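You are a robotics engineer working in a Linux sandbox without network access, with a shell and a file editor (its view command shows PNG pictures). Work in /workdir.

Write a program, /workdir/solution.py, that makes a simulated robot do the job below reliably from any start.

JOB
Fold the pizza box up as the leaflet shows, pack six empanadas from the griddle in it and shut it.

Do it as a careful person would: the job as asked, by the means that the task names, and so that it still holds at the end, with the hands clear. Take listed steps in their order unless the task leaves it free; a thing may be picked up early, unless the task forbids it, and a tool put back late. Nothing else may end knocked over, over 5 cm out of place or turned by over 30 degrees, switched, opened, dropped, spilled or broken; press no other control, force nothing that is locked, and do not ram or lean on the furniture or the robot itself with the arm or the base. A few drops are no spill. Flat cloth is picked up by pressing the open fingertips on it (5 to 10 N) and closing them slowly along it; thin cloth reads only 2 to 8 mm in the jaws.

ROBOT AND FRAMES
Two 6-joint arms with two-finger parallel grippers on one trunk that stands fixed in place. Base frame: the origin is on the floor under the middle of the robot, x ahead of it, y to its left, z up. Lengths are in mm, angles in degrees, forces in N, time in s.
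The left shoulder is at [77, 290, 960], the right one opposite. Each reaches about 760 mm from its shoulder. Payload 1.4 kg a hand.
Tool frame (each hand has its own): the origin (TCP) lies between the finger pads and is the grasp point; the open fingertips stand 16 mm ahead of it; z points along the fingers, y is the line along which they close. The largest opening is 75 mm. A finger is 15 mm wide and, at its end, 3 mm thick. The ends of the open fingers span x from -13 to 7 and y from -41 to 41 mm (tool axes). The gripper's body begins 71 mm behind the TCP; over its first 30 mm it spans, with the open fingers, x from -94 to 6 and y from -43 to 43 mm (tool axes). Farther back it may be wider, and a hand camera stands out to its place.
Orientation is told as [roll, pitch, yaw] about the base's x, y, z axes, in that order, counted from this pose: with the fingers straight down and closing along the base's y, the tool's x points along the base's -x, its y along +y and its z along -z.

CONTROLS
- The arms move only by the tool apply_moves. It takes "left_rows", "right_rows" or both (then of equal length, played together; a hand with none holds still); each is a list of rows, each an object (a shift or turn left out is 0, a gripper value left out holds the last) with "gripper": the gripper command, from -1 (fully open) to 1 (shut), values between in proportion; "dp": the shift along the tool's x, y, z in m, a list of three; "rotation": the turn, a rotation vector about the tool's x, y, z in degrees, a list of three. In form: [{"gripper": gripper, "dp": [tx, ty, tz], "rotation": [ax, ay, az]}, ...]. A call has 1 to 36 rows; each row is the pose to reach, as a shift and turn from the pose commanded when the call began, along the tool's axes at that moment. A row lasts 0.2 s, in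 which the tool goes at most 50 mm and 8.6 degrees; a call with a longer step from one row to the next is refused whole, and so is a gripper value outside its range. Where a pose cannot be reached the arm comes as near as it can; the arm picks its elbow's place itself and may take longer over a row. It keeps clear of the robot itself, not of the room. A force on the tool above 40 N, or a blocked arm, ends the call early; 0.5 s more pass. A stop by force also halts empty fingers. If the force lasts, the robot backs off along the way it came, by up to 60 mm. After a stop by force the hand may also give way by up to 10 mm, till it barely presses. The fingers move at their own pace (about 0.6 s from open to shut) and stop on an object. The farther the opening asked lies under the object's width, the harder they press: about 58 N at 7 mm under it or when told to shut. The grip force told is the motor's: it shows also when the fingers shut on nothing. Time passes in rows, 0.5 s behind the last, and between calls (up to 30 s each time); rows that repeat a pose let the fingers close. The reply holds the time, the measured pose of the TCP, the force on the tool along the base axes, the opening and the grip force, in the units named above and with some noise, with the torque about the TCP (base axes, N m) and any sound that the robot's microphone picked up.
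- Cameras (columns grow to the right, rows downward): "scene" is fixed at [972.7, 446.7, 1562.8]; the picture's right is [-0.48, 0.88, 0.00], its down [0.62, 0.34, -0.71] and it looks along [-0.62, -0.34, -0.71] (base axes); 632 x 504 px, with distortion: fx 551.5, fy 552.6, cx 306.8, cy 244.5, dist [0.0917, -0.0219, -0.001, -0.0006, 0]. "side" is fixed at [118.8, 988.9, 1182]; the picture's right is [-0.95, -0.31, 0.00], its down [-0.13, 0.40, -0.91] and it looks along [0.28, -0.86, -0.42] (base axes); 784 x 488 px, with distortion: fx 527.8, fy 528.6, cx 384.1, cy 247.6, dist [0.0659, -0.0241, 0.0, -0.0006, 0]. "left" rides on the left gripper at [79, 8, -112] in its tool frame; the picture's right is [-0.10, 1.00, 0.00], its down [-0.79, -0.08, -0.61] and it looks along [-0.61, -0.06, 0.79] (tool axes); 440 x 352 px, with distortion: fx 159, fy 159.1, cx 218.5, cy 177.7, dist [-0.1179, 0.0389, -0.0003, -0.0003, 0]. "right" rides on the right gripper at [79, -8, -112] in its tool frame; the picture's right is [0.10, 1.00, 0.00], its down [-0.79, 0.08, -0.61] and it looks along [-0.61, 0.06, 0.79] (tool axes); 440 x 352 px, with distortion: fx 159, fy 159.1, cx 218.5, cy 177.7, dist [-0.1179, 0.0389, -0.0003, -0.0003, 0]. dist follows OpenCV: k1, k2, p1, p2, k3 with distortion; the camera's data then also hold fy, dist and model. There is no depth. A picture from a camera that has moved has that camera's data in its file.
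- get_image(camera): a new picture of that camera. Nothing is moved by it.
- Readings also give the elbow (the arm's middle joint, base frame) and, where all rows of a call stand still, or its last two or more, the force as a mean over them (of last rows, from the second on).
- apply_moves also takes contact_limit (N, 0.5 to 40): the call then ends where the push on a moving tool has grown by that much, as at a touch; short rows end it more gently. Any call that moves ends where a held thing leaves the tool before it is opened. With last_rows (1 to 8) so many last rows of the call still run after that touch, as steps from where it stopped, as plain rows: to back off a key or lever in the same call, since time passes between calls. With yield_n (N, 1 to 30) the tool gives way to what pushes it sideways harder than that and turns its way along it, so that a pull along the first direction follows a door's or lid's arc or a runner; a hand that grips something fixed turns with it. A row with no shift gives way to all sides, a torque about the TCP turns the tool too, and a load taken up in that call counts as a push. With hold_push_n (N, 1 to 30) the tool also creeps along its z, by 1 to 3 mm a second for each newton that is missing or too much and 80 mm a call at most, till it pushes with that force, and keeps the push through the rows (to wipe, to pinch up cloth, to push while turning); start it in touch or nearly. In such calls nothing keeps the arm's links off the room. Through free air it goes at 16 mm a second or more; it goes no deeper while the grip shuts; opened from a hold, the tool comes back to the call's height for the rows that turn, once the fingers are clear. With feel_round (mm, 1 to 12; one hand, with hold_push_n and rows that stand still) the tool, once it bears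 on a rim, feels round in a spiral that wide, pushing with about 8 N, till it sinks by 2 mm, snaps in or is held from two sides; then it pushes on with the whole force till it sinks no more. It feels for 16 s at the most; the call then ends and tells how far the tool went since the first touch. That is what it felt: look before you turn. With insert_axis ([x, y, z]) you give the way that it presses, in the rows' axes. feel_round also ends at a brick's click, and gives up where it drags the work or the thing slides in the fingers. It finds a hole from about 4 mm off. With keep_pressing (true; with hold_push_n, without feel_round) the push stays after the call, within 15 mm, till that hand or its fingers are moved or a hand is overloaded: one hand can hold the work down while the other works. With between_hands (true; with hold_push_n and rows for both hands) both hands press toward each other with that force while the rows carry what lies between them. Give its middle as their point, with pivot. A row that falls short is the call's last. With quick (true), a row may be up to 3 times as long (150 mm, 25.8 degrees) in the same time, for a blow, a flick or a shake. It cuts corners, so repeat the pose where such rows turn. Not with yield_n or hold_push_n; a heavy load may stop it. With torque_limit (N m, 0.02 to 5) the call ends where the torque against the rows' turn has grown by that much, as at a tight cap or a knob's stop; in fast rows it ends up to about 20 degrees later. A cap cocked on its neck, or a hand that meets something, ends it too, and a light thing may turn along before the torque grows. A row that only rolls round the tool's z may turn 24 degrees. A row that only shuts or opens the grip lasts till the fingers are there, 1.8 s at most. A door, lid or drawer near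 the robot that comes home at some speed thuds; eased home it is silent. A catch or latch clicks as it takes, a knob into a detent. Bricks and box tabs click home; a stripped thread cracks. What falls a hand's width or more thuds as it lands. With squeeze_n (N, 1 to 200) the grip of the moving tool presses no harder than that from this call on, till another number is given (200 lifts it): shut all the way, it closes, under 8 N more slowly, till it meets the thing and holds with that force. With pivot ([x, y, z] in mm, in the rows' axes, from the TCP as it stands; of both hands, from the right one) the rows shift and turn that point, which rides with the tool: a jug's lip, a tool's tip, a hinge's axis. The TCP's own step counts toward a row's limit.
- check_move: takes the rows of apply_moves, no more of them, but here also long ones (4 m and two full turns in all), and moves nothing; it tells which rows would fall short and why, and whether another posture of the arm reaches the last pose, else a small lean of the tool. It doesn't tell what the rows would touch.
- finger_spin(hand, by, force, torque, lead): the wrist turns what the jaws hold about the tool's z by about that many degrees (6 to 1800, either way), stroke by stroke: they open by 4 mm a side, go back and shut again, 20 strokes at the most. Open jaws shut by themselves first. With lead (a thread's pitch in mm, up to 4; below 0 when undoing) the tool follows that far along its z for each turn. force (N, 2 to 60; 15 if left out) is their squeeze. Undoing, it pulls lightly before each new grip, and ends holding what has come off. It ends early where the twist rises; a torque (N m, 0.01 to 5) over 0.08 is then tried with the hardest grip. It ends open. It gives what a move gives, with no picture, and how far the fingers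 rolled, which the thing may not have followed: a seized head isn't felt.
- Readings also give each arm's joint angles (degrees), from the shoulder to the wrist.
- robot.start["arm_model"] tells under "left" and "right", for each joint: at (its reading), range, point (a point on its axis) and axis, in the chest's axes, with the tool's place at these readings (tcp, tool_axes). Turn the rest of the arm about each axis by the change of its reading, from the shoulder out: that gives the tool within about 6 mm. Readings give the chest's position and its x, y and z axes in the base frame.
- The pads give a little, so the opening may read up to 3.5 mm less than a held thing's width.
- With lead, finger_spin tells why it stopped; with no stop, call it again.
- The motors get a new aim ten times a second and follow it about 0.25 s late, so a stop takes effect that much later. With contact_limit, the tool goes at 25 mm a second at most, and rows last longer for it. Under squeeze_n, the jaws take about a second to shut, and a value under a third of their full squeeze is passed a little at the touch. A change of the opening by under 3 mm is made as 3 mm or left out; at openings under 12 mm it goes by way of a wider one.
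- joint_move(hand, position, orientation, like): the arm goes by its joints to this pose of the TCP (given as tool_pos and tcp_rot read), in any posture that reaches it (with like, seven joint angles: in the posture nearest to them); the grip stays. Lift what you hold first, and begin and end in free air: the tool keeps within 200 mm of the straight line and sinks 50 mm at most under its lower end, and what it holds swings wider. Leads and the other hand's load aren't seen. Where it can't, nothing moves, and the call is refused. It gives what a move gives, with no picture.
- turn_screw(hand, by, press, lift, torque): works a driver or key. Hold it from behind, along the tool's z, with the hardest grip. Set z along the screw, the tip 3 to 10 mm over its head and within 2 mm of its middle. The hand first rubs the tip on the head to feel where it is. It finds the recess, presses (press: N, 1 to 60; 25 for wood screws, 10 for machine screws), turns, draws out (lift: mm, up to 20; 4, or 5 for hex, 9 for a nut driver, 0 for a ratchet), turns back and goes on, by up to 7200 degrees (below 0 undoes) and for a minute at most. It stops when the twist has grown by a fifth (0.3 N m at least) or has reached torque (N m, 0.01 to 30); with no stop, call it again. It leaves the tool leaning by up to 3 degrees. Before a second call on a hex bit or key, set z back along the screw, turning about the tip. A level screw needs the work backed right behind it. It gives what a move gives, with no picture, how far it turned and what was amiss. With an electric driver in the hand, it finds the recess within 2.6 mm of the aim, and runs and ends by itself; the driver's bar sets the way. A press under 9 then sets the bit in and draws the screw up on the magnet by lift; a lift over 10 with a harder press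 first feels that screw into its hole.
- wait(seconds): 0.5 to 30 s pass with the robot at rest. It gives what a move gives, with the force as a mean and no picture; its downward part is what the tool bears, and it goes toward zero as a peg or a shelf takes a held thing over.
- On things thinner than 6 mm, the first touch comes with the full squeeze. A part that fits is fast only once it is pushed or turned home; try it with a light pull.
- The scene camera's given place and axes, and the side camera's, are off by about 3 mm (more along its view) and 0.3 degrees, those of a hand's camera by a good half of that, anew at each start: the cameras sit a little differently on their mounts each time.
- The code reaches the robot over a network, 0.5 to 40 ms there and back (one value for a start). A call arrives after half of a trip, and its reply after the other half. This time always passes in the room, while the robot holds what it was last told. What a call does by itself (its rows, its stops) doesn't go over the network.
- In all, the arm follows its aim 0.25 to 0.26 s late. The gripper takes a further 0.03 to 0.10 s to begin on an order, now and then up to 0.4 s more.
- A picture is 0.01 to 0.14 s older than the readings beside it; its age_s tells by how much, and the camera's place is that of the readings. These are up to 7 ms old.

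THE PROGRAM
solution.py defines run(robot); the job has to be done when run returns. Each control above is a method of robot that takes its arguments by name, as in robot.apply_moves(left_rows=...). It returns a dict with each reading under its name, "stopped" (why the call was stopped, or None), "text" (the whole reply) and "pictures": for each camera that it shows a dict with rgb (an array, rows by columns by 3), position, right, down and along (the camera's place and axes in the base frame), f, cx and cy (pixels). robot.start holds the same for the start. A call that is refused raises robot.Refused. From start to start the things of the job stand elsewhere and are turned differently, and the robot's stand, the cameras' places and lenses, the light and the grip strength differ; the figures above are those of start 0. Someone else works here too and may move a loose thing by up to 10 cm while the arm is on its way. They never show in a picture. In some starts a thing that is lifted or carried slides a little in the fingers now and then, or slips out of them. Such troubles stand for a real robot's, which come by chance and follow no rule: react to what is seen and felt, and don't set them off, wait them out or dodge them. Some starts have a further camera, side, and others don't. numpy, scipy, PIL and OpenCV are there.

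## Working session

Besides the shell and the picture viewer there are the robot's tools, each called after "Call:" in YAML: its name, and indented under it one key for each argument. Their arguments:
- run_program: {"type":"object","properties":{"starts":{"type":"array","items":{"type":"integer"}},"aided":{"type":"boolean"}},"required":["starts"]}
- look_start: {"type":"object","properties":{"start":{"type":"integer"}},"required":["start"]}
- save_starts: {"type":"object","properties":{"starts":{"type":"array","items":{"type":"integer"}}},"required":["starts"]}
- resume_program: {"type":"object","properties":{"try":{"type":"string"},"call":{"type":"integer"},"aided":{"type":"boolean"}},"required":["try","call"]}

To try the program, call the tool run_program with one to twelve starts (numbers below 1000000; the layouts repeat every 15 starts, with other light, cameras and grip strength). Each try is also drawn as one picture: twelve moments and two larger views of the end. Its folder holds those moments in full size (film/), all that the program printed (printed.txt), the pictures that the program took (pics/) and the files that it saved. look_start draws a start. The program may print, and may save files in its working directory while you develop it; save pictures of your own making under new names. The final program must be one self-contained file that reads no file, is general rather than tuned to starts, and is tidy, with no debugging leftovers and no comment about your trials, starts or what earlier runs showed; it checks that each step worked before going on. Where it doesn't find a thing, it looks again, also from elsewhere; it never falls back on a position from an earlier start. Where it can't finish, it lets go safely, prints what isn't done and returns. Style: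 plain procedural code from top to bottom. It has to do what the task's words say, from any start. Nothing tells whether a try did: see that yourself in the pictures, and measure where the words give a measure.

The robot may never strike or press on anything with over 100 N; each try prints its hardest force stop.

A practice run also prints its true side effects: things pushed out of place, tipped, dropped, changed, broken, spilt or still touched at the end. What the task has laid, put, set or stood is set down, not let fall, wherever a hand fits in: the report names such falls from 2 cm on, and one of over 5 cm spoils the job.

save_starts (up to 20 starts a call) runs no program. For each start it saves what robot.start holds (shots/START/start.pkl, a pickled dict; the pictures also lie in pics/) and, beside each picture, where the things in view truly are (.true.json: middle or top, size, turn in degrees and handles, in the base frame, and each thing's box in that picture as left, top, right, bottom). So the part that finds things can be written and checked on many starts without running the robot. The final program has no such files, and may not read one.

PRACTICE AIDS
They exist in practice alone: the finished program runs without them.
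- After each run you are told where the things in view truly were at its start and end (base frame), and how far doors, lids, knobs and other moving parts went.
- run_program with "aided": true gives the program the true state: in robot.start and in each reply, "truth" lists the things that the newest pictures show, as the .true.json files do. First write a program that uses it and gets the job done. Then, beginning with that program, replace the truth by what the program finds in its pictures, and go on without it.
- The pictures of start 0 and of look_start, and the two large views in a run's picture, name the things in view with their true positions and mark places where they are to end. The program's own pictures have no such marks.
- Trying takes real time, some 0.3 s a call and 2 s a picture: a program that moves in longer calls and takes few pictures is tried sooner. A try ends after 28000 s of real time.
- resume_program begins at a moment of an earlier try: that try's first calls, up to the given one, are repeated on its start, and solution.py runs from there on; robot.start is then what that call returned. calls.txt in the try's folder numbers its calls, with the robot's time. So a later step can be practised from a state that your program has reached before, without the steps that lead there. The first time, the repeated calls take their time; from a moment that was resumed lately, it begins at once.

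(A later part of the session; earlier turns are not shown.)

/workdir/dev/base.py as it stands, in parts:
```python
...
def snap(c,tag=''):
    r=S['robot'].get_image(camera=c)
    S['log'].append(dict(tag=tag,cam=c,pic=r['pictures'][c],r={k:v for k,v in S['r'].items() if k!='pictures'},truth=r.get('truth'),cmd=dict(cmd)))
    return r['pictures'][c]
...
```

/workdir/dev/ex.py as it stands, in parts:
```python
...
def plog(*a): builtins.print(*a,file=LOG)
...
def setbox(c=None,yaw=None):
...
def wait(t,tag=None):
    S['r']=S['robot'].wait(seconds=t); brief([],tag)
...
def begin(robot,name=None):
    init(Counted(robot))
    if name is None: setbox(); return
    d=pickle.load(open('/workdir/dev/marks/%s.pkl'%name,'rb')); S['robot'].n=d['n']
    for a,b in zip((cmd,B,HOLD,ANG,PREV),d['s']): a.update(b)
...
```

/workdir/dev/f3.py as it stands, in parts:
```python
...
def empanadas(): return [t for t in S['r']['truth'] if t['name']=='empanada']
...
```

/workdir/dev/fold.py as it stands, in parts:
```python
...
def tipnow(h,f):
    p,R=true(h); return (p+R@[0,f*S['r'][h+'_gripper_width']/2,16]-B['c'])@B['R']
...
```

Call:
run_program:
  starts: [6]
  aided: true

```text
start 6: the program ran to its end; ended at 106 s after 95 calls; force stops 0; side effects: none; picture: runs/084_start6/film.png
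truly, at the start (base frame, mm): pizza box middle [408.0, 156.0, 741.0], turned 8.0 degrees; empanada middle [358.0, -203.0, 757.0], turned -6.0 degrees; pizza box inside top [408.0, 158.0, 743.0], turned 8.0 degrees; empanada middle [460.0, -205.0, 757.0], turned 5.0 degrees; empanada middle [359.0, -125.0, 757.0], turned 3.0 degrees; empanada middle [563.0, -207.0, 757.0], turned -3.0 degrees; empanada middle [462.0, -127.0, 757.0], turned -4.0 degrees; empanada middle [565.0, -129.0, 757.0], turned 4.0 degrees; pizza box left side middle [283.0, 138.0, 741.0], turned to 0.0 degrees (shut 90.0, open 0.0); pizza box left front ear middle [301.0, 12.0, 741.0], turned to -0.0 degrees (shut 90.0, open 0.0); pizza box front wall middle [427.0, 30.0, 741.0], turned to -0.0 degrees (shut 90.0, open 0.0); pizza box wall top middle [431.0, 2.0, 741.0], turned to -0.0 degrees (shut 90.0, open 0.0); pizza box inner wall middle [435.0, -27.0, 741.0], turned to 0.0 degrees (shut 90.0, open 0.0); pizza box left back ear middle [265.0, 263.0, 741.0], turned to 0.0 degrees (shut 90.0, open 0.0); pizza box back wall middle [390.0, 282.0, 741.0], turned to -0.0 degrees (shut 90.0, open 0.0); griddle middle [461.0, -168.0, 745.0], turned -91.0 degrees
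truly, at the end (base frame, mm): pizza box middle [408.0, 156.0, 741.0], turned 8.0 degrees; empanada middle [358.0, -203.0, 757.0], turned -6.0 degrees; pizza box inside top [408.0, 158.0, 743.0], turned 8.0 degrees; empanada middle [460.0, -205.0, 757.0], turned 5.0 degrees; empanada middle [359.0, -125.0, 757.0], turned 3.0 degrees; empanada middle [563.0, -207.0, 757.0], turned -3.0 degrees; empanada middle [462.0, -127.0, 757.0], turned -4.0 degrees; empanada middle [565.0, -129.0, 757.0], turned 4.0 degrees; pizza box left side middle [283.0, 138.0, 741.0], turned to 0.0 degrees (shut 90.0, open 0.0); pizza box left front ear middle [301.0, 12.0, 741.0], turned to -0.0 degrees (shut 90.0, open 0.0); pizza box front wall middle [427.0, 30.0, 741.0], turned to -0.0 degrees (shut 90.0, open 0.0); pizza box wall top middle [431.0, 2.0, 741.0], turned to -0.0 degrees (shut 90.0, open 0.0); pizza box inner wall middle [435.0, -27.0, 741.0], turned to 0.0 degrees (shut 90.0, open 0.0); pizza box left back ear middle [265.0, 263.0, 741.0], turned to 0.0 degrees (shut 90.0, open 0.0); pizza box back wall middle [390.0, 282.0, 741.0], turned to -0.0 degrees (shut 90.0, open 0.0); griddle middle [461.0, -168.0, 745.0], turned -91.0 degrees
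truly, parts that move: pizza box left side turns from 90 (shut) to 0 (open) degrees: 0 at the start, 0 to 0 on the way, 0 at the end; pizza box left front ear turns from 90 (shut) to 0 (open) degrees: -0 at the start, -0 to -0 on the way, -0 at the end; pizza box front wall turns from 90 (shut) to 0 (open) degrees: -0 at the start, -0 to -0 on the way, -0 at the end; pizza box wall top turns from 90 (shut) to 0 (open) degrees: -0 at the start, -0 to -0 on the way, -0 at the end; pizza box inner wall turns from 90 (shut) to 0 (open) degrees: 0 at the start, 0 to 0 on the way, 0 at the end; pizza box left back ear turns from 90 (shut) to 0 (open) degrees: 0 at the start, 0 to 0 on the way, 0 at the end; pizza box back wall turns from 90 (shut) to 0 (open) degrees: -0 at the start, -0 to -0 on the way, -0 at the end
```

```bash
cd /workdir && ./lg 60 700 | grep -v 'left the tool'
```

```text
/workdir/runs/084_start6/
['stopped', 'text', 'taken', 'truth', 'pictures']
0 0 5.20:0.4/0.1 6.20:0.4/0.0 7.30:0.4/0.0 8.30:0.4/0.1 9.30:0.4/0.1
0.0001 0 5.40:0.0/12.3 6.40:0.0/12.1 7.40:0.0/12.5 8.50:0.0/12.6 9.50:0.0/12.4
0.001 0 1.00:61.6/0.1 2.00:46.6/0.1 3.00:31.7/0.1 4.10:16.7/0.1 5.10:0.0/17.9
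0.003 0 0.80:66.0/0.0 1.80:49.7/0.0 2.80:33.0/0.0 3.90:18.0/0.1 4.90:0.0/0.0
-0.003 1 1.30:58.7/0.1 3.30:27.5/0.1 4.30:10.8/0.1 5.40:0.0/17.7 6.40:0.0/17.9
0.003 2 1.60:52.8/0.0 4.60:5.7/0.0 5.60:0.0/13.4 6.70:0.0/13.2 7.70:0.0/12.9
2 1.30:59.0/0.1 2.20:44.0/0.0 3.00:31.9/0.0 3.70:0.0/44.2 4.70:0.0/44.8
7 1.50:53.9/0.1 2.30:42.0/0.0 3.10:29.9/0.1 3.80:0.0/44.2 4.90:0.0/43.8
8 1.30:57.0/0.0 2.10:45.1/0.0 2.80:33.0/0.0 3.60:0.0/44.2 4.60:0.0/43.8
12 0.80:62.9/0.1 1.50:51.3/0.1 2.30:42.0/0.0 3.00:0.0/45.1 4.00:0.0/44.7
200 49.5>49.9 49.0>49.9 48.5>49.9 48.0>47.1 47.5>47.1 47.0>47.1 46.0>47.1 45.0>44.0 44.0>44.0 43.0>44.0 41.0>40.9 39.0>38.1 37.0>38.1 38.0>38.1 39.0>38.1 41.0>40.9
2 49.5>49.9 49.0>49.1 48.5>49.1 48.0>48.0 47.5>48.0 47.0>47.1 46.0>46.2 45.0>45.1 44.0>45.1 43.0>42.0 41.0>41.1 39.0>38.1 37.0>37.2 38.0>37.2 39.0>37.2 41.0>41.1
```

```bash
cd /workdir && cat > solution.py <<'E'
import sys,time; sys.path.insert(0,'/workdir/dev')
from f3 import *
def run(robot):
    begin(robot); h='right'; setbox([0,0],0); D=[]
    def g(w,n=1,e=0,**k):
        r=S['r']=robot.apply_moves(right_rows=[dict(dp=[e,0,0],**({} if w is None else dict(gripper=1-w/37.5)))]*n,**k); return r
    def pic():
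        r=robot.get_image(camera=h); p=r['pictures'][h]; return (r['taken'],p.get('age_s'),p['rgb'][110:260,145:295].copy())
    mv('left',([350,300,200],ori(0),75))
    for k,(x,y,a,sq) in enumerate(((565,-129,4,2),(563,-207,-3,2),(358,-203,-6,4))):
        R=ori(a,0,-30); P=np.array([x+4,y,10.])
        mv(h,(P+[0,0,50],R,60),squeeze_n=200); mv(h,(P,R,60),step=15)
        C=[]
        for w in(54,50,46): C.append((g(w)[h+'_gripper_width'],pic()[2]))
        for i in range(4):
            g(75,squeeze_n=sq); t=S['r']['clock']; r=g(0,1,1e-3*(-1)**i); time.sleep(max(0,t+2.0-r['clock'])); Q=[]
            for j in range(22): Q.append(pic()); time.sleep(.05)
            r=S['r']=robot.wait(seconds=1); plog(k,i,t,Q[0][:2],Q[-1][:2],r[h+'_gripper_width'],r[h+'_grasp_force']); D.append((k,t,C,Q,r[h+'_gripper_width'],r[h+'_grasp_force'],pic()[2]))
        mv(h,*[(P,R,60)]*2,(P+[0,0,50],R,60),squeeze_n=200)
    pickle.dump(D,open('D.pkl','wb'))
E
```

```text
(no output)
```

Call:
run_program:
  starts: [6]
  aided: true

```text
start 6: the program ran to its end; ended at 103 s after 340 calls; force stops 0; side effects: wj empanada5 broken; picture: runs/085_start6/film.png
truly, at the start (base frame, mm): pizza box middle [408.0, 156.0, 741.0], turned 8.0 degrees; empanada middle [358.0, -203.0, 757.0], turned -6.0 degrees; pizza box inside top [408.0, 158.0, 743.0], turned 8.0 degrees; empanada middle [460.0, -205.0, 757.0], turned 5.0 degrees; empanada middle [359.0, -125.0, 757.0], turned 3.0 degrees; empanada middle [563.0, -207.0, 757.0], turned -3.0 degrees; empanada middle [462.0, -127.0, 757.0], turned -4.0 degrees; empanada middle [565.0, -129.0, 757.0], turned 4.0 degrees; pizza box left side middle [283.0, 138.0, 741.0], turned to 0.0 degrees (shut 90.0,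 open 0.0); pizza box left front ear middle [301.0, 12.0, 741.0], turned to -0.0 degrees (shut 90.0, open 0.0); pizza box front wall middle [427.0, 30.0, 741.0], turned to -0.0 degrees (shut 90.0, open 0.0); pizza box wall top middle [431.0, 2.0, 741.0], turned to -0.0 degrees (shut 90.0, open 0.0); pizza box inner wall middle [435.0, -27.0, 741.0], turned to 0.0 degrees (shut 90.0, open 0.0); pizza box left back ear middle [265.0, 263.0, 741.0], turned to 0.0 degrees (shut 90.0, open 0.0); pizza box back wall middle [390.0, 282.0, 741.0], turned to -0.0 degrees (shut 90.0, open 0.0); griddle middle [461.0, -168.0, 745.0], turned -91.0 degrees
truly, at the end (base frame, mm): pizza box middle [408.0, 156.0, 741.0], turned 8.0 degrees; empanada middle [358.0, -202.0, 757.0], turned -6.0 degrees; pizza box inside top [408.0, 158.0, 743.0], turned 8.0 degrees; empanada middle [460.0, -206.0, 757.0], turned 5.0 degrees; empanada middle [359.0, -126.0, 757.0], turned 3.0 degrees; empanada middle [563.0, -205.0, 757.0], turned -3.0 degrees; empanada middle [462.0, -128.0, 757.0], turned -4.0 degrees; empanada middle [565.0, -130.0, 757.0], turned 4.0 degrees; griddle middle [461.0, -169.0, 745.0], turned -91.0 degrees; pizza box inner wall middle [435.0, -27.0, 741.0], turned to 0.0 degrees (shut 90.0, open 0.0); pizza box back wall middle [390.0, 282.0, 741.0], turned to -0.0 degrees (shut 90.0, open 0.0); pizza box wall top middle [431.0, 2.0, 741.0], turned to -0.0 degrees (shut 90.0, open 0.0); pizza box left front ear middle [301.0, 12.0, 741.0], turned to -0.0 degrees (shut 90.0, open 0.0); pizza box left back ear middle [265.0, 263.0, 741.0], turned to 0.0 degrees (shut 90.0, open 0.0); pizza box lid middle [373.0, 403.0, 741.0], turned to 0.0 degrees (shut 90.0, open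 0.0); pizza box left lid wing middle [256.0, 390.0, 741.0], turned to 0.0 degrees (shut 90.0, open 0.0)
truly, parts that move: pizza box left side turns from 90 (shut) to 0 (open) degrees: 0 at the start, 0 to 0 on the way, 0 at the end; pizza box left front ear turns from 90 (shut) to 0 (open) degrees: -0 at the start, -0 to -0 on the way, -0 at the end; pizza box front wall turns from 90 (shut) to 0 (open) degrees: -0 at the start, -0 to -0 on the way, -0 at the end; pizza box wall top turns from 90 (shut) to 0 (open) degrees: -0 at the start, -0 to -0 on the way, -0 at the end; pizza box inner wall turns from 90 (shut) to 0 (open) degrees: 0 at the start, 0 to 0 on the way, 0 at the end; pizza box left back ear turns from 90 (shut) to 0 (open) degrees: 0 at the start, 0 to 0 on the way, 0 at the end; pizza box back wall turns from 90 (shut) to 0 (open) degrees: -0 at the start, -0 to -0 on the way, -0 at the end; pizza box lid turns from 90 (shut) to 0 (open) degrees: 0 at the start, 0 to 0 on the way, 0 at the end
```

```bash
cd /workdir && ./lg 60 300 | grep -v 'left the tool'
```

```text
/workdir/runs/085_start6/
0 0 10.2 ('', 0.034) ('', 0.049) 35.2 5.5
0 1 16.6 ('', 0.053) ('', 0.022) 36.3 2.7
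0 2 23.2 ('', 0.026) ('', 0.028) 36.3 2.6
0 3 29.6 ('', 0.032) ('', 0.024) 36.3 3.0
1 0 42.7 ('', 0.024) ('', 0.039) 39.2 4.5
1 1 49.3 ('', 0.053) ('', 0.035) 39.6 4.1
1 2 55.9 ('', 0.039) ('', 0.021) 40.9 1.4
1 3 62.3 ('', 0.035) ('', 0.037) 39.6 3.6
2 0 76.9 ('', 0.026) ('', 0.032) 40.9 2.7
2 1 83.3 ('', 0.045) ('', 0.041) 40.0 4.7
2 2 89.7 ('', 0.025) ('', 0.027) 40.3 4.6
2 3 96.2 ('', 0.031) ('', 0.023) 40.3 4.2
```

```bash
cd /workdir && python3 - <<'E'
import pickle,numpy as np,cv2
D=pickle.load(open('runs/085_start6/D.pkl','rb'))
def edges(im):
    g=cv2.GaussianBlur(im.astype(np.float32).sum(2),(0,0),.8); out=[]
    return g
# match finger strips: horizontal shift of left and right finger vs final picture
def shift(a,b,x0,x1,y0,y1):
    ga,gb=[np.minimum(x.astype(np.float32).mean(2),90) for x in(a,b)]
    t=gb[y0:y1,x0:x1]; s=ga[y0:y1,max(0,x0-25):x1+25]; m=cv2.matchTemplate(s,t,cv2.TM_SQDIFF)[0]; i=int(np.clip(m.argmin(),1,len(m)-2))
    return i+.5*(m[i-1]-m[i+1])/(m[i-1]-2*m[i]+m[i+1]+1e-9)-min(25,x0)
for k,t,C,Q,w,F,last in D:
    f=lambda im: shift(im,last,88,112,78,100)-shift(im,last,36,60,78,100)
    cs=np.array([f(c[1]) for c in C]); ws=np.array([c[0] for c in C]); s=((ws-w)@cs)/(cs@cs)
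    print(k,'%.2f'%s,' '.join('%.1f'%(w+s*f(q[2])) for q in Q),'|',w,F)
E
```

```text
0 0.80 48.5 45.4 46.7 42.7 42.4 42.1 41.9 40.9 40.9 40.8 39.3 40.1 39.7 39.3 39.7 38.3 37.1 38.2 38.0 37.2 36.3 36.9 | 35.2 5.5
0 0.96 48.1 48.0 45.1 44.3 46.0 42.4 41.6 38.7 38.6 35.7 35.4 35.1 35.6 35.7 35.9 35.9 35.5 35.8 35.6 35.6 35.5 35.6 | 36.3 2.7
0 0.77 49.0 46.0 44.0 43.7 42.3 40.2 39.7 38.4 37.3 36.9 36.9 36.4 36.8 36.6 36.8 37.1 36.8 36.7 36.8 36.5 36.5 36.7 | 36.3 2.6
0 0.90 47.5 45.8 45.9 41.8 42.6 40.8 39.7 38.8 36.9 36.2 35.9 35.9 35.4 36.1 36.0 35.9 36.0 36.1 35.8 36.2 35.9 36.8 | 36.3 3.0
1 0.79 47.8 44.3 45.3 42.9 42.4 42.2 42.3 42.5 40.9 40.1 39.2 39.5 39.8 39.8 39.6 38.9 38.6 39.5 39.3 39.6 38.3 39.0 | 39.2 4.5
1 0.79 47.3 46.3 45.2 44.9 42.1 42.1 42.5 41.5 40.1 39.6 40.3 39.5 39.6 39.9 39.7 40.0 39.7 39.6 39.8 39.4 40.1 40.2 | 39.6 4.1
1 0.87 46.9 47.5 44.4 43.9 41.6 41.4 41.1 40.5 40.9 40.6 40.2 40.7 40.6 40.8 40.7 40.8 41.0 40.7 41.2 40.7 40.8 40.6 | 40.9 1.4
1 0.85 47.3 44.9 44.8 41.8 41.4 41.7 39.7 39.4 39.1 39.4 39.2 39.7 39.4 39.3 39.2 39.3 39.8 39.5 39.8 40.0 39.5 39.6 | 39.6 3.6
2 0.81 46.4 46.2 43.5 43.2 42.4 41.0 40.5 40.8 40.7 40.9 40.8 40.9 40.7 40.5 40.9 41.0 40.9 40.9 40.7 40.6 40.5 41.0 | 40.9 2.7
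2 0.77 47.8 47.8 46.2 44.9 44.7 42.5 42.2 40.8 40.7 40.0 40.2 40.3 40.3 40.3 40.6 40.3 40.1 40.3 40.4 40.3 40.5 40.0 | 40.0 4.7
2 0.80 45.9 45.0 45.2 41.8 42.5 41.3 39.9 40.2 40.4 39.7 40.2 40.2 39.9 39.8 40.2 40.1 39.7 40.0 39.8 40.0 39.7 40.0 | 40.3 4.6
2 0.78 45.5 44.6 45.2 42.6 42.3 41.5 40.6 40.0 40.2 40.1 40.3 40.4 40.4 40.1 40.3 40.3 40.1 40.1 40.1 40.3 40.1 40.4 | 40.3 4.2
```

```bash
cd /workdir && cat > solution.py <<'E'
import sys,time; sys.path.insert(0,'/workdir/dev')
from f3 import *
def run(robot):
    begin(robot); h='right'; setbox([0,0],0); D=[]
    def g(w,**k):
        t=S['r']['clock']; r=S['r']=robot.apply_moves(right_rows=[dict(gripper=1-w/37.5)],**k); return r[h+'_gripper_width'],r[h+'_grasp_force'],r['clock']-t
    for sq in(3,7,14):
        g(60,squeeze_n=sq); plog('air',sq,*['%.1f(%.1f)'%g(w)[::2] for w in np.arange(59.5,47,-.5)])
    mv('left',([350,300,200],ori(0),75))
    for k,(x,y,a) in enumerate(((565,-129,4),(563,-207,-3),(462,-127,-4),(460,-205,5),(359,-125,3),(358,-203,-6))):
        R=ori(a,0,-30); P=np.array([x+4,y,10.]); sq=(7,3)[k%2]
        mv(h,(P+[0,0,50],R,60),squeeze_n=200); snap(h); wait(.5)
        if not [e for e in empanadas() if np.hypot(e['centre'][0]-x,e['centre'][1]-y)<6]: plog(k,'moved'); continue
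        mv(h,(P,R,60),step=15); out=[]
        for i in range(10):
            g(52,squeeze_n=sq); w=g(46)[0]; F=[]
            while w>39:
                w-=.5; a=g(w)
                if a[1]>.5: F.append('%.1f/%.1f'%a[:2])
                if a[1]>1.8: break
            r=S['r']=robot.wait(seconds=1.5); out.append(','.join(F[-2:])+'>%.1f/%.1f'%(r[h+'_gripper_width'],r[h+'_grasp_force']))
            if w<=39: break
        plog(k,sq,*out)
        mv(h,*[(P,R,60)]*2,(P+[0,0,50],R,60))
E
```

```text
(no output)
```

Call:
run_program:
  starts: [6]
  aided: true

```text
start 6: the program ran to its end; ended at 423 s after 392 calls; force stops 0; side effects: wj empanada1 broken; wj empanada2 broken; wj empanada3 broken; wj empanada4 broken; wj empanada5 broken; wj empanada6 broken; picture: runs/086_start6/film.png
truly, at the start (base frame, mm): pizza box middle [408.0, 156.0, 741.0], turned 8.0 degrees; empanada middle [358.0, -203.0, 757.0], turned -6.0 degrees; pizza box inside top [408.0, 158.0, 743.0], turned 8.0 degrees; empanada middle [460.0, -205.0, 757.0], turned 5.0 degrees; empanada middle [359.0, -125.0, 757.0], turned 3.0 degrees; empanada middle [563.0, -207.0, 757.0], turned -3.0 degrees; empanada middle [462.0, -127.0, 757.0], turned -4.0 degrees; empanada middle [565.0, -129.0, 757.0], turned 4.0 degrees; pizza box left side middle [283.0, 138.0, 741.0], turned to 0.0 degrees (shut 90.0, open 0.0); pizza box left front ear middle [301.0, 12.0, 741.0], turned to -0.0 degrees (shut 90.0, open 0.0); pizza box front wall middle [427.0, 30.0, 741.0], turned to -0.0 degrees (shut 90.0, open 0.0); pizza box wall top middle [431.0, 2.0, 741.0], turned to -0.0 degrees (shut 90.0, open 0.0); pizza box inner wall middle [435.0, -27.0, 741.0], turned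 to 0.0 degrees (shut 90.0, open 0.0); pizza box left back ear middle [265.0, 263.0, 741.0], turned to 0.0 degrees (shut 90.0, open 0.0); pizza box back wall middle [390.0, 282.0, 741.0], turned to -0.0 degrees (shut 90.0, open 0.0); griddle middle [461.0, -168.0, 745.0], turned -91.0 degrees
truly, at the end (base frame, mm): pizza box middle [408.0, 156.0, 741.0], turned 8.0 degrees; empanada middle [357.0, -201.0, 757.0], turned -6.0 degrees; pizza box inside top [408.0, 158.0, 743.0], turned 8.0 degrees; empanada middle [460.0, -205.0, 757.0], turned 5.0 degrees; empanada middle [359.0, -123.0, 757.0], turned 3.0 degrees; empanada middle [564.0, -208.0, 757.0], turned -3.0 degrees; empanada middle [462.0, -126.0, 757.0], turned -4.0 degrees; empanada middle [565.0, -131.0, 757.0], turned 4.0 degrees; griddle middle [461.0, -168.0, 745.0], turned -91.0 degrees; pizza box inner wall middle [435.0, -27.0, 741.0], turned to 0.0 degrees (shut 90.0, open 0.0); pizza box back wall middle [390.0, 282.0, 741.0], turned to -0.0 degrees (shut 90.0, open 0.0); pizza box wall top middle [431.0, 2.0, 741.0], turned to -0.0 degrees (shut 90.0, open 0.0); pizza box left front ear middle [301.0, 12.0, 741.0], turned to -0.0 degrees (shut 90.0, open 0.0); pizza box left back ear middle [265.0, 263.0, 741.0], turned to 0.0 degrees (shut 90.0, open 0.0); pizza box lid middle [373.0, 403.0, 741.0], turned to 0.0 degrees (shut 90.0, open 0.0); pizza box left lid wing middle [256.0, 390.0, 741.0], turned to 0.0 degrees (shut 90.0, open 0.0)
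truly, parts that move: pizza box left side turns from 90 (shut) to 0 (open) degrees: 0 at the start, 0 to 0 on the way, 0 at the end; pizza box left front ear turns from 90 (shut) to 0 (open) degrees: -0 at the start, -0 to -0 on the way, -0 at the end; pizza box front wall turns from 90 (shut) to 0 (open) degrees: -0 at the start, -0 to -0 on the way, -0 at the end; pizza box wall top turns from 90 (shut) to 0 (open) degrees: -0 at the start, -0 to -0 on the way, -0 at the end; pizza box inner wall turns from 90 (shut) to 0 (open) degrees: 0 at the start, 0 to 0 on the way, 0 at the end; pizza box left back ear turns from 90 (shut) to 0 (open) degrees: 0 at the start, 0 to 0 on the way, 0 at the end; pizza box back wall turns from 90 (shut) to 0 (open) degrees: -0 at the start, -0 to -0 on the way, -0 at the end; pizza box lid turns from 90 (shut) to 0 (open) degrees: 0 at the start, 0 to 0 on the way, 0 at the end
```

```bash
cd /workdir && ./lg 60 400 | grep -v 'left the tool'
```

```text
/workdir/runs/086_start6/
air 3 59.0(0.7) 59.0(0.7) 59.0(0.8) 58.1(1.2) 58.1(0.8) 58.1(0.7) 55.0(1.3) 55.0(0.7) 55.0(0.7) 55.0(0.8) 55.0(0.7) 55.0(0.8) 51.0(0.7) 53.9(0.8) 53.0(1.2) 49.9(1.2) 49.9(0.8) 49.9(0.7) 49.9(0.8) 49.9(0.7) 49.9(0.7) 49.1(1.3) 49.1(0.7) 49.1(0.8) 45.1(0.7)
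air 7 60.1(0.8) 60.1(0.7) 60.1(0.8) 59.0(1.2) 59.0(0.8) 56.1(0.7) 56.1(0.7) 56.1(0.8) 56.1(0.7) 56.1(0.7) 56.1(0.8) 55.0(1.2) 55.0(0.8) 53.9(1.2) 53.9(0.8) 51.0(0.7) 51.0(0.8) 51.0(0.7) 51.0(0.7) 51.0(0.8) 51.0(0.7) 48.0(1.3) 48.0(0.7) 48.0(0.7) 48.0(0.8)
air 14 60.1(0.8) 60.1(0.7) 60.1(0.7) 57.0(1.3) 57.0(0.7) 57.0(0.8) 57.0(0.7) 57.0(0.7) 57.0(0.8) 53.9(1.2) 53.9(0.8) 53.9(0.7) 53.9(0.7) 53.9(0.8) 53.9(0.7) 51.0(1.3) 51.0(0.7) 51.0(0.8) 51.0(0.7) 51.0(0.7) 51.0(0.8) 48.0(0.7) 48.0(0.7) 48.0(0.8) 48.0(0.7)
0 7 42.2/0.9,40.7/2.7>40.7/2.7 41.1/1.5,41.1/1.9>41.1/2.1 42.5/0.8,39.6/6.1>41.8/1.5 41.4/1.8,40.9/2.7>40.7/2.6 41.1/2.3>41.1/2.1 41.6/2.0>41.6/1.7 >38.5/0.3
1 3 40.5/3.4>40.9/2.6 42.0/1.0,41.4/2.1>41.4/1.5 41.4/2.2>41.4/2.5 41.8/1.3,41.8/1.9>41.8/2.1 41.8/1.2,40.0/4.7>40.0/4.7 42.2/0.8,39.4/7.4>41.8/1.8 42.0/1.3,42.0/1.1>38.9/0.1
2 7 42.0/0.7,39.4/7.3>41.8/1.4 42.0/0.8,39.4/7.6>41.4/0.1 >40.5/0.1
3 3 40.5/3.3>43.6/0.0 41.1/1.9>44.2/0.0 42.5/0.6,37.0/1.3>37.0/1.8
4 7 40.7/3.3>40.7/3.3 41.8/1.2,37.4/1.6>37.4/1.4
5 3 40.3/4.5>43.3/0.1 40.0/5.3>40.0/4.9 41.6/1.8,41.6/1.5>39.2/0.0
```

```bash
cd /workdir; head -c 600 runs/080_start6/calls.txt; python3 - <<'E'
import pickle,numpy as np
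for run in('080','077'):
    A=pickle.load(open('/workdir/runs/%s_start6/all.pkl'%run,'rb')); t0=0; s=''
    for c,r in A:
        s+='%.1f:%.1f/%.1f%s '%(r['clock']-t0,r['right_gripper_width'],r['right_grasp_force'],'!' if r['stopped'] else ''); t0=r['clock']
    print(run,s[:1500] if run=='077' else s[:300]+' ... '+s[350:560]+' ... '+s[-520:])
E
```

```text
1 2.0 s apply_moves
2 4.8 s apply_moves
3 6.1 s apply_moves
4 7.5 s apply_moves
5 8.6 s apply_moves
6 9.9 s apply_moves
7 11.6 s apply_moves
8 13.0 s apply_moves
9 14.1 s apply_moves
10 15.5 s apply_moves
11 16.6 s apply_moves
12 17.9 s apply_moves
13 19.3 s apply_moves
14 20.6 s apply_moves
15 21.8 s apply_moves
16 23.1 s apply_moves
17 24.3 s apply_moves
18 25.7 s apply_moves
19 26.8 s apply_moves
20 28.2 s apply_moves
21 29.5 s apply_moves
22 30.7 s apply_moves
23 32.0 s apply_moves
24 33.4 s apply_moves
25 34.7 s apply_moves
26 36.1 s apply_moves
27 37.4 s apply_moves
28 37.5 s get_image
2080 2.0:75.0/0.1 2.8:60.1/0.2 1.3:60.1/0.0 1.4:48.0/0.1 1.1:42.2/1.4 1.3:48.2/0.0 1.7:41.8/0.0 1.4:47.7/0.1 1.1:41.8/0.2 1.4:47.7/0.1 1.1:41.8/0.0 1.3:47.7/0.0 1.4:41.8/0.0 1.3:47.7/0.0 1.2:41.8/0.1 1.3:47.7/0.0 1.2:41.8/0.0 1.4:47.7/0.0 1.1:41.8/0.1 1.4:47.7/0.1 1.3:41.8/0.0 1.2:47.7/0.1 1.3:41.8/0.1 1 ...  2.6:59.8/0.0 1.2:59.8/0.1 1.4:59.8/0.2 1.1:59.8/0.1 1.4:42.0/0.3 1.3:60.1/0.0 1.6:42.2/0.7 1.3:60.3/0.1 1.6:41.8/0.1 1.3:59.8/0.2 1.4:41.8/0.1 1.3:59.8/0.0 1.4:41.8/0.2 1.3:59.8/0.1 1.4:41.8/0.0 1.3:59.8/0.0 1 ... 1.4:48.2/0.1 1.1:42.5/0.9 1.4:48.4/0.1 1.3:40.9/2.9 1.4:47.7/0.0 1.3:39.8/5.6 1.2:47.7/0.0 2.1:38.1/0.0 1.2:48.0/0.1 1.3:36.1/0.0 1.4:48.0/0.1 1.5:33.0/4.7 2.7:60.1/0.0 1.2:60.1/0.0 1.3:60.1/0.2 1.3:45.1/0.1 1.2:42.0/1.4 1.1:45.1/0.1 1.2:42.2/1.4 1.1:45.3/0.0 1.7:41.8/0.0 1.6:44.9/0.0 1.1:41.8/0.0 1.2:44.9/0.1 1.1:41.8/0.0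 1.2:44.9/0.0 1.1:41.8/0.0 1.2:44.9/0.0 1.1:41.8/0.1 1.2:44.9/0.0 1.1:41.8/0.0 1.2:44.9/0.0 1.1:41.8/0.1 1.2:44.9/0.0 1.2:41.8/0.0 1.1:44.9/0.1 1.2:41.8/0.0 1.1:44.9/0.1 1.2:41.8/0.1 2.6:59.8/0.2 
077 2.0:75.0/0.1 2.7:60.1/0.0 1.4:60.1/0.0 1.9:42.9/0.1 1.6:42.2/0.9 1.7:40.3/3.1 2.4:41.4/0.1 1.8:41.4/0.0 1.7:41.4/0.1 1.6:40.3/0.0 1.7:40.3/0.1 1.6:40.3/0.0 1.8:40.3/0.0 1.1:40.3/0.1 1.2:40.3/0.0 1.5:60.3/0.1 1.2:60.3/0.0 1.3:60.3/0.0 2.0:43.3/0.0 1.5:42.2/0.1 1.6:42.2/0.1 1.6:41.4/0.3 6.3:41.6/0.8 6.4:41.6/0.5 1.5:40.7/1.3 1.8:39.2/5.8 1.6:40.5/1.9 1.7:38.9/5.0 1.2:38.9/5.4 1.1:38.9/5.4 1.6:60.1/0.0 1.5:60.1/0.1 1.4:60.1/0.1 1.9:42.9/0.0 1.6:42.2/0.8 1.7:40.3/3.8 1.8:39.8/4.8 2.1:41.4/2.0 2.2:41.1/0.0 1.5:40.9/0.1 1.6:40.9/0.0 1.8:40.9/0.0 1.5:39.8/0.1 1.2:39.8/0.1 1.1:39.8/0.1 1.5:59.8/0.0 1.2:59.8/0.0 1.3:59.8/0.0 1.8:42.9/0.3 1.8:42.0/0.7 1.6:40.3/4.1 1.9:40.0/5.4 1.6:41.4/2.1 2.0:40.3/4.7 1.5:40.7/3.5 2.3:39.6/6.5 3.2:39.6/6.2 1.8:40.3/4.8 1.1:40.3/4.2 1.2:40.3/4.7 1.5:60.3/0.1 1.6:60.3/0.0 1.3:60.3/0.0 1.8:43.3/0.0 1.5:42.5/0.5 1.6:41.8/1.3 1.8:41.1/2.5 1.7:41.6/2.3 2.0:39.8/5.2 2.0:39.8/6.0 2.3:39.6/6.4 1.8:40.9/2.2 2.4:39.4/8.4 1.1:39.4/7.7 1.2:39.4/8.2 1.5:60.3/0.0 1.2:60.3/0.0 1.3:60.3/0.1 2.0:43.3/0.1 1.5:42.5/0.5 1.6:41.8/1.6 1.7:41.1/2.6 1.8:41.4/2.0 1.6:39.8/5.3 1.5:39.6/6.4 2.0:40.9/2.4 2.2:39.8/5.3 1.8:40.5/3.0 2.6:39.4/8.2 1.6:39.6/7.0 2.2:38.3/10.0 1.2:38.3/10.4 1.1:38.3/9.8 1.6:60.3/0.0 
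```

```bash
cd /workdir && cat > solution.py <<'E'
import sys,time; sys.path.insert(0,'/workdir/dev')
from f3 import *
from collections import Counter
def run(robot):
    begin(robot); h='right'; setbox([0,0],0); D=[]
    def g(w,e=0,**k):
        t=S['r']['clock']; r=S['r']=robot.apply_moves(right_rows=[dict(gripper=1-w/37.5,dp=[e,0,0])],**k); return r[h+'_gripper_width'],r[h+'_grasp_force'],r['clock']-t
    def w8():
        r=S['r']=robot.wait(seconds=.5); return r[h+'_gripper_width'],r[h+'_grasp_force']
    for e in(0,1.5e-3):
        C=Counter()
        for i in range(40): g(48,-e); w8(); C['%.1f(%.1f)'%g(42,e)[::2]]+=1
        plog('air',e,dict(C))
    mv('left',([350,300,200],ori(0),75))
    for k,(x,y,a) in enumerate(((565,-129,4),(563,-207,-3),(462,-127,-4),(460,-205,5),(359,-125,3),(358,-203,-6))):
        R=ori(a,0,-30*(k<4)); P=np.array([x+4*(k<4),y,10.])
        mv(h,(P+[0,0,50],R,60),squeeze_n=200); snap(h); wait(.5)
        if not [e for e in empanadas() if np.hypot(e['centre'][0]-x,e['centre'][1]-y)<6]: plog(k,'moved'); continue
        out=[]
        if k in(0,1,5):
            mv(h,(P,R,60),step=15); n=0
            for i in range(14):
                g(48,-1.5e-3); w8(); a=g(41.6,1.5e-3); b=w8(); out.append('%.1f/%.1f(%.1f)>%.1f/%.1f'%(*a,*b)); n+=b[1]<.3
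                if n>1: break
        else:
            for z in((26,23,20,17,14,8),(24,21,18,15,12,8),(26,23,20,17,14,8))[k-2]:
                P[2]=z; mv(h,(P,R,56),(P,R,56),squeeze_n=1); a=g(0); out.append('z%.0f:%.1f/%.1f'%(tipnow(h,0)[2],*a[:2])); g(56)
        plog(k,*out)
        mv(h,*[(P,R,60)]*2,(P+[0,0,50],R,60))
E
```

```text
(no output)
```

Call:
run_program:
  starts: [6]
  aided: true

```text
start 6: the program ran to its end; ended at 453 s after 430 calls; force stops 0; side effects: wj empanada2 broken; wj empanada6 broken; picture: runs/087_start6/film.png
truly, at the start (base frame, mm): pizza box middle [408.0, 156.0, 741.0], turned 8.0 degrees; empanada middle [358.0, -203.0, 757.0], turned -6.0 degrees; pizza box inside top [408.0, 158.0, 743.0], turned 8.0 degrees; empanada middle [460.0, -205.0, 757.0], turned 5.0 degrees; empanada middle [359.0, -125.0, 757.0], turned 3.0 degrees; empanada middle [563.0, -207.0, 757.0], turned -3.0 degrees; empanada middle [462.0, -127.0, 757.0], turned -4.0 degrees; empanada middle [565.0, -129.0, 757.0], turned 4.0 degrees; pizza box left side middle [283.0, 138.0, 741.0], turned to 0.0 degrees (shut 90.0, open 0.0); pizza box left front ear middle [301.0, 12.0, 741.0], turned to -0.0 degrees (shut 90.0, open 0.0); pizza box front wall middle [427.0, 30.0, 741.0], turned to -0.0 degrees (shut 90.0, open 0.0); pizza box wall top middle [431.0, 2.0, 741.0], turned to -0.0 degrees (shut 90.0, open 0.0); pizza box inner wall middle [435.0, -27.0, 741.0], turned to 0.0 degrees (shut 90.0, open 0.0); pizza box left back ear middle [265.0, 263.0, 741.0], turned to 0.0 degrees (shut 90.0, open 0.0); pizza box back wall middle [390.0, 282.0, 741.0], turned to -0.0 degrees (shut 90.0, open 0.0); griddle middle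 [461.0, -168.0, 745.0], turned -91.0 degrees
truly, at the end (base frame, mm): pizza box middle [408.0, 156.0, 741.0], turned 8.0 degrees; empanada middle [358.0, -203.0, 757.0], turned -6.0 degrees; pizza box inside top [408.0, 158.0, 743.0], turned 8.0 degrees; empanada middle [460.0, -205.0, 757.0], turned 6.0 degrees; empanada middle [359.0, -125.0, 757.0], turned 2.0 degrees; empanada middle [564.0, -207.0, 757.0], turned -3.0 degrees; empanada middle [468.0, -127.0, 757.0], turned -5.0 degrees; empanada middle [566.0, -130.0, 757.0], turned 4.0 degrees; griddle middle [461.0, -168.0, 745.0], turned -91.0 degrees; pizza box inner wall middle [435.0, -27.0, 741.0], turned to 0.0 degrees (shut 90.0, open 0.0); pizza box back wall middle [390.0, 282.0, 741.0], turned to -0.0 degrees (shut 90.0, open 0.0); pizza box wall top middle [431.0, 2.0, 741.0], turned to -0.0 degrees (shut 90.0, open 0.0); pizza box left front ear middle [301.0, 12.0, 741.0], turned to -0.0 degrees (shut 90.0, open 0.0); pizza box left back ear middle [265.0, 263.0, 741.0], turned to 0.0 degrees (shut 90.0, open 0.0); pizza box lid middle [373.0, 403.0, 741.0], turned to 0.0 degrees (shut 90.0, open 0.0); pizza box left lid wing middle [256.0, 390.0, 741.0], turned to 0.0 degrees (shut 90.0, open 0.0)
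truly, parts that move: pizza box left side turns from 90 (shut) to 0 (open) degrees: 0 at the start, 0 to 0 on the way, 0 at the end; pizza box left front ear turns from 90 (shut) to 0 (open) degrees: -0 at the start, -0 to -0 on the way, -0 at the end; pizza box front wall turns from 90 (shut) to 0 (open) degrees: -0 at the start, -0 to -0 on the way, -0 at the end; pizza box wall top turns from 90 (shut) to 0 (open) degrees: -0 at the start, -0 to -0 on the way, -0 at the end; pizza box inner wall turns from 90 (shut) to 0 (open) degrees: 0 at the start, 0 to 0 on the way, 0 at the end; pizza box left back ear turns from 90 (shut) to 0 (open) degrees: 0 at the start, 0 to 0 on the way, 0 at the end; pizza box back wall turns from 90 (shut) to 0 (open) degrees: -0 at the start, -0 to -0 on the way, -0 at the end; pizza box lid turns from 90 (shut) to 0 (open) degrees: 0 at the start, 0 to 0 on the way, 0 at the end
```

```bash
cd /workdir && ./lg 60 500 | grep -v 'left the tool'
```

```text
/workdir/runs/087_start6/
air 0 {'42.0(0.9)': 20, '42.0(1.0)': 10, '42.0(0.8)': 6, '42.0(0.7)': 4}
air 0.0015 {'42.0(0.7)': 9, '42.0(1.2)': 12, '42.0(0.8)': 5, '42.0(1.3)': 14}
0 40.3/4.6(1.2)>40.3/4.5 41.6/1.2(0.8)>41.6/2.4 41.8/1.5(1.2)>41.8/1.8 40.0/4.7(0.7)>40.3/4.7 41.6/1.8(1.3)>41.6/1.8 41.8/1.6(1.3)>41.8/0.7 40.3/4.3(1.2)>40.3/4.2 41.6/1.8(0.7)>41.6/2.2 41.8/1.2(1.3)>41.8/1.7 40.3/4.2(0.7)>40.3/4.3 41.6/1.8(0.7)>41.6/2.0 41.8/1.4(0.7)>41.8/1.5 40.3/4.5(1.2)>40.3/4.4 41.6/1.5(0.8)>41.6/1.7
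1 41.8/1.8(1.3)>41.8/1.7 41.8/0.1(1.2)>41.8/0.1 41.8/0.1(0.8)>41.8/0.0
2 z28:31.5/3.9 z25:35.6/1.3 z22:37.2/7.9 z18:40.5/3.3 z15:40.9/2.7 z10:41.4/1.9
3 z27:32.8/2.0 z24:37.2/2.0 z19:40.7/3.8 z16:40.5/3.7 z13:40.9/3.0 z11:40.7/3.5
4 z28:29.7/0.4 z23:34.3/4.0 z22:37.2/3.7 z20:40.3/1.2 z15:40.7/3.4 z10:41.1/2.4
5 41.6/2.2(1.3)>41.6/1.6 41.8/1.7(1.2)>41.8/1.2 40.3/5.4(1.3)>40.3/4.4 41.6/1.9(0.7)>41.6/1.9 41.8/1.2(1.2)>41.8/1.3 40.3/4.3(0.7)>40.3/3.9 41.6/1.8(1.2)>41.6/1.6 41.8/1.3(0.8)>41.8/1.3 41.6/0.0(1.2)>41.6/0.1 41.6/0.0(1.3)>41.6/0.0
```

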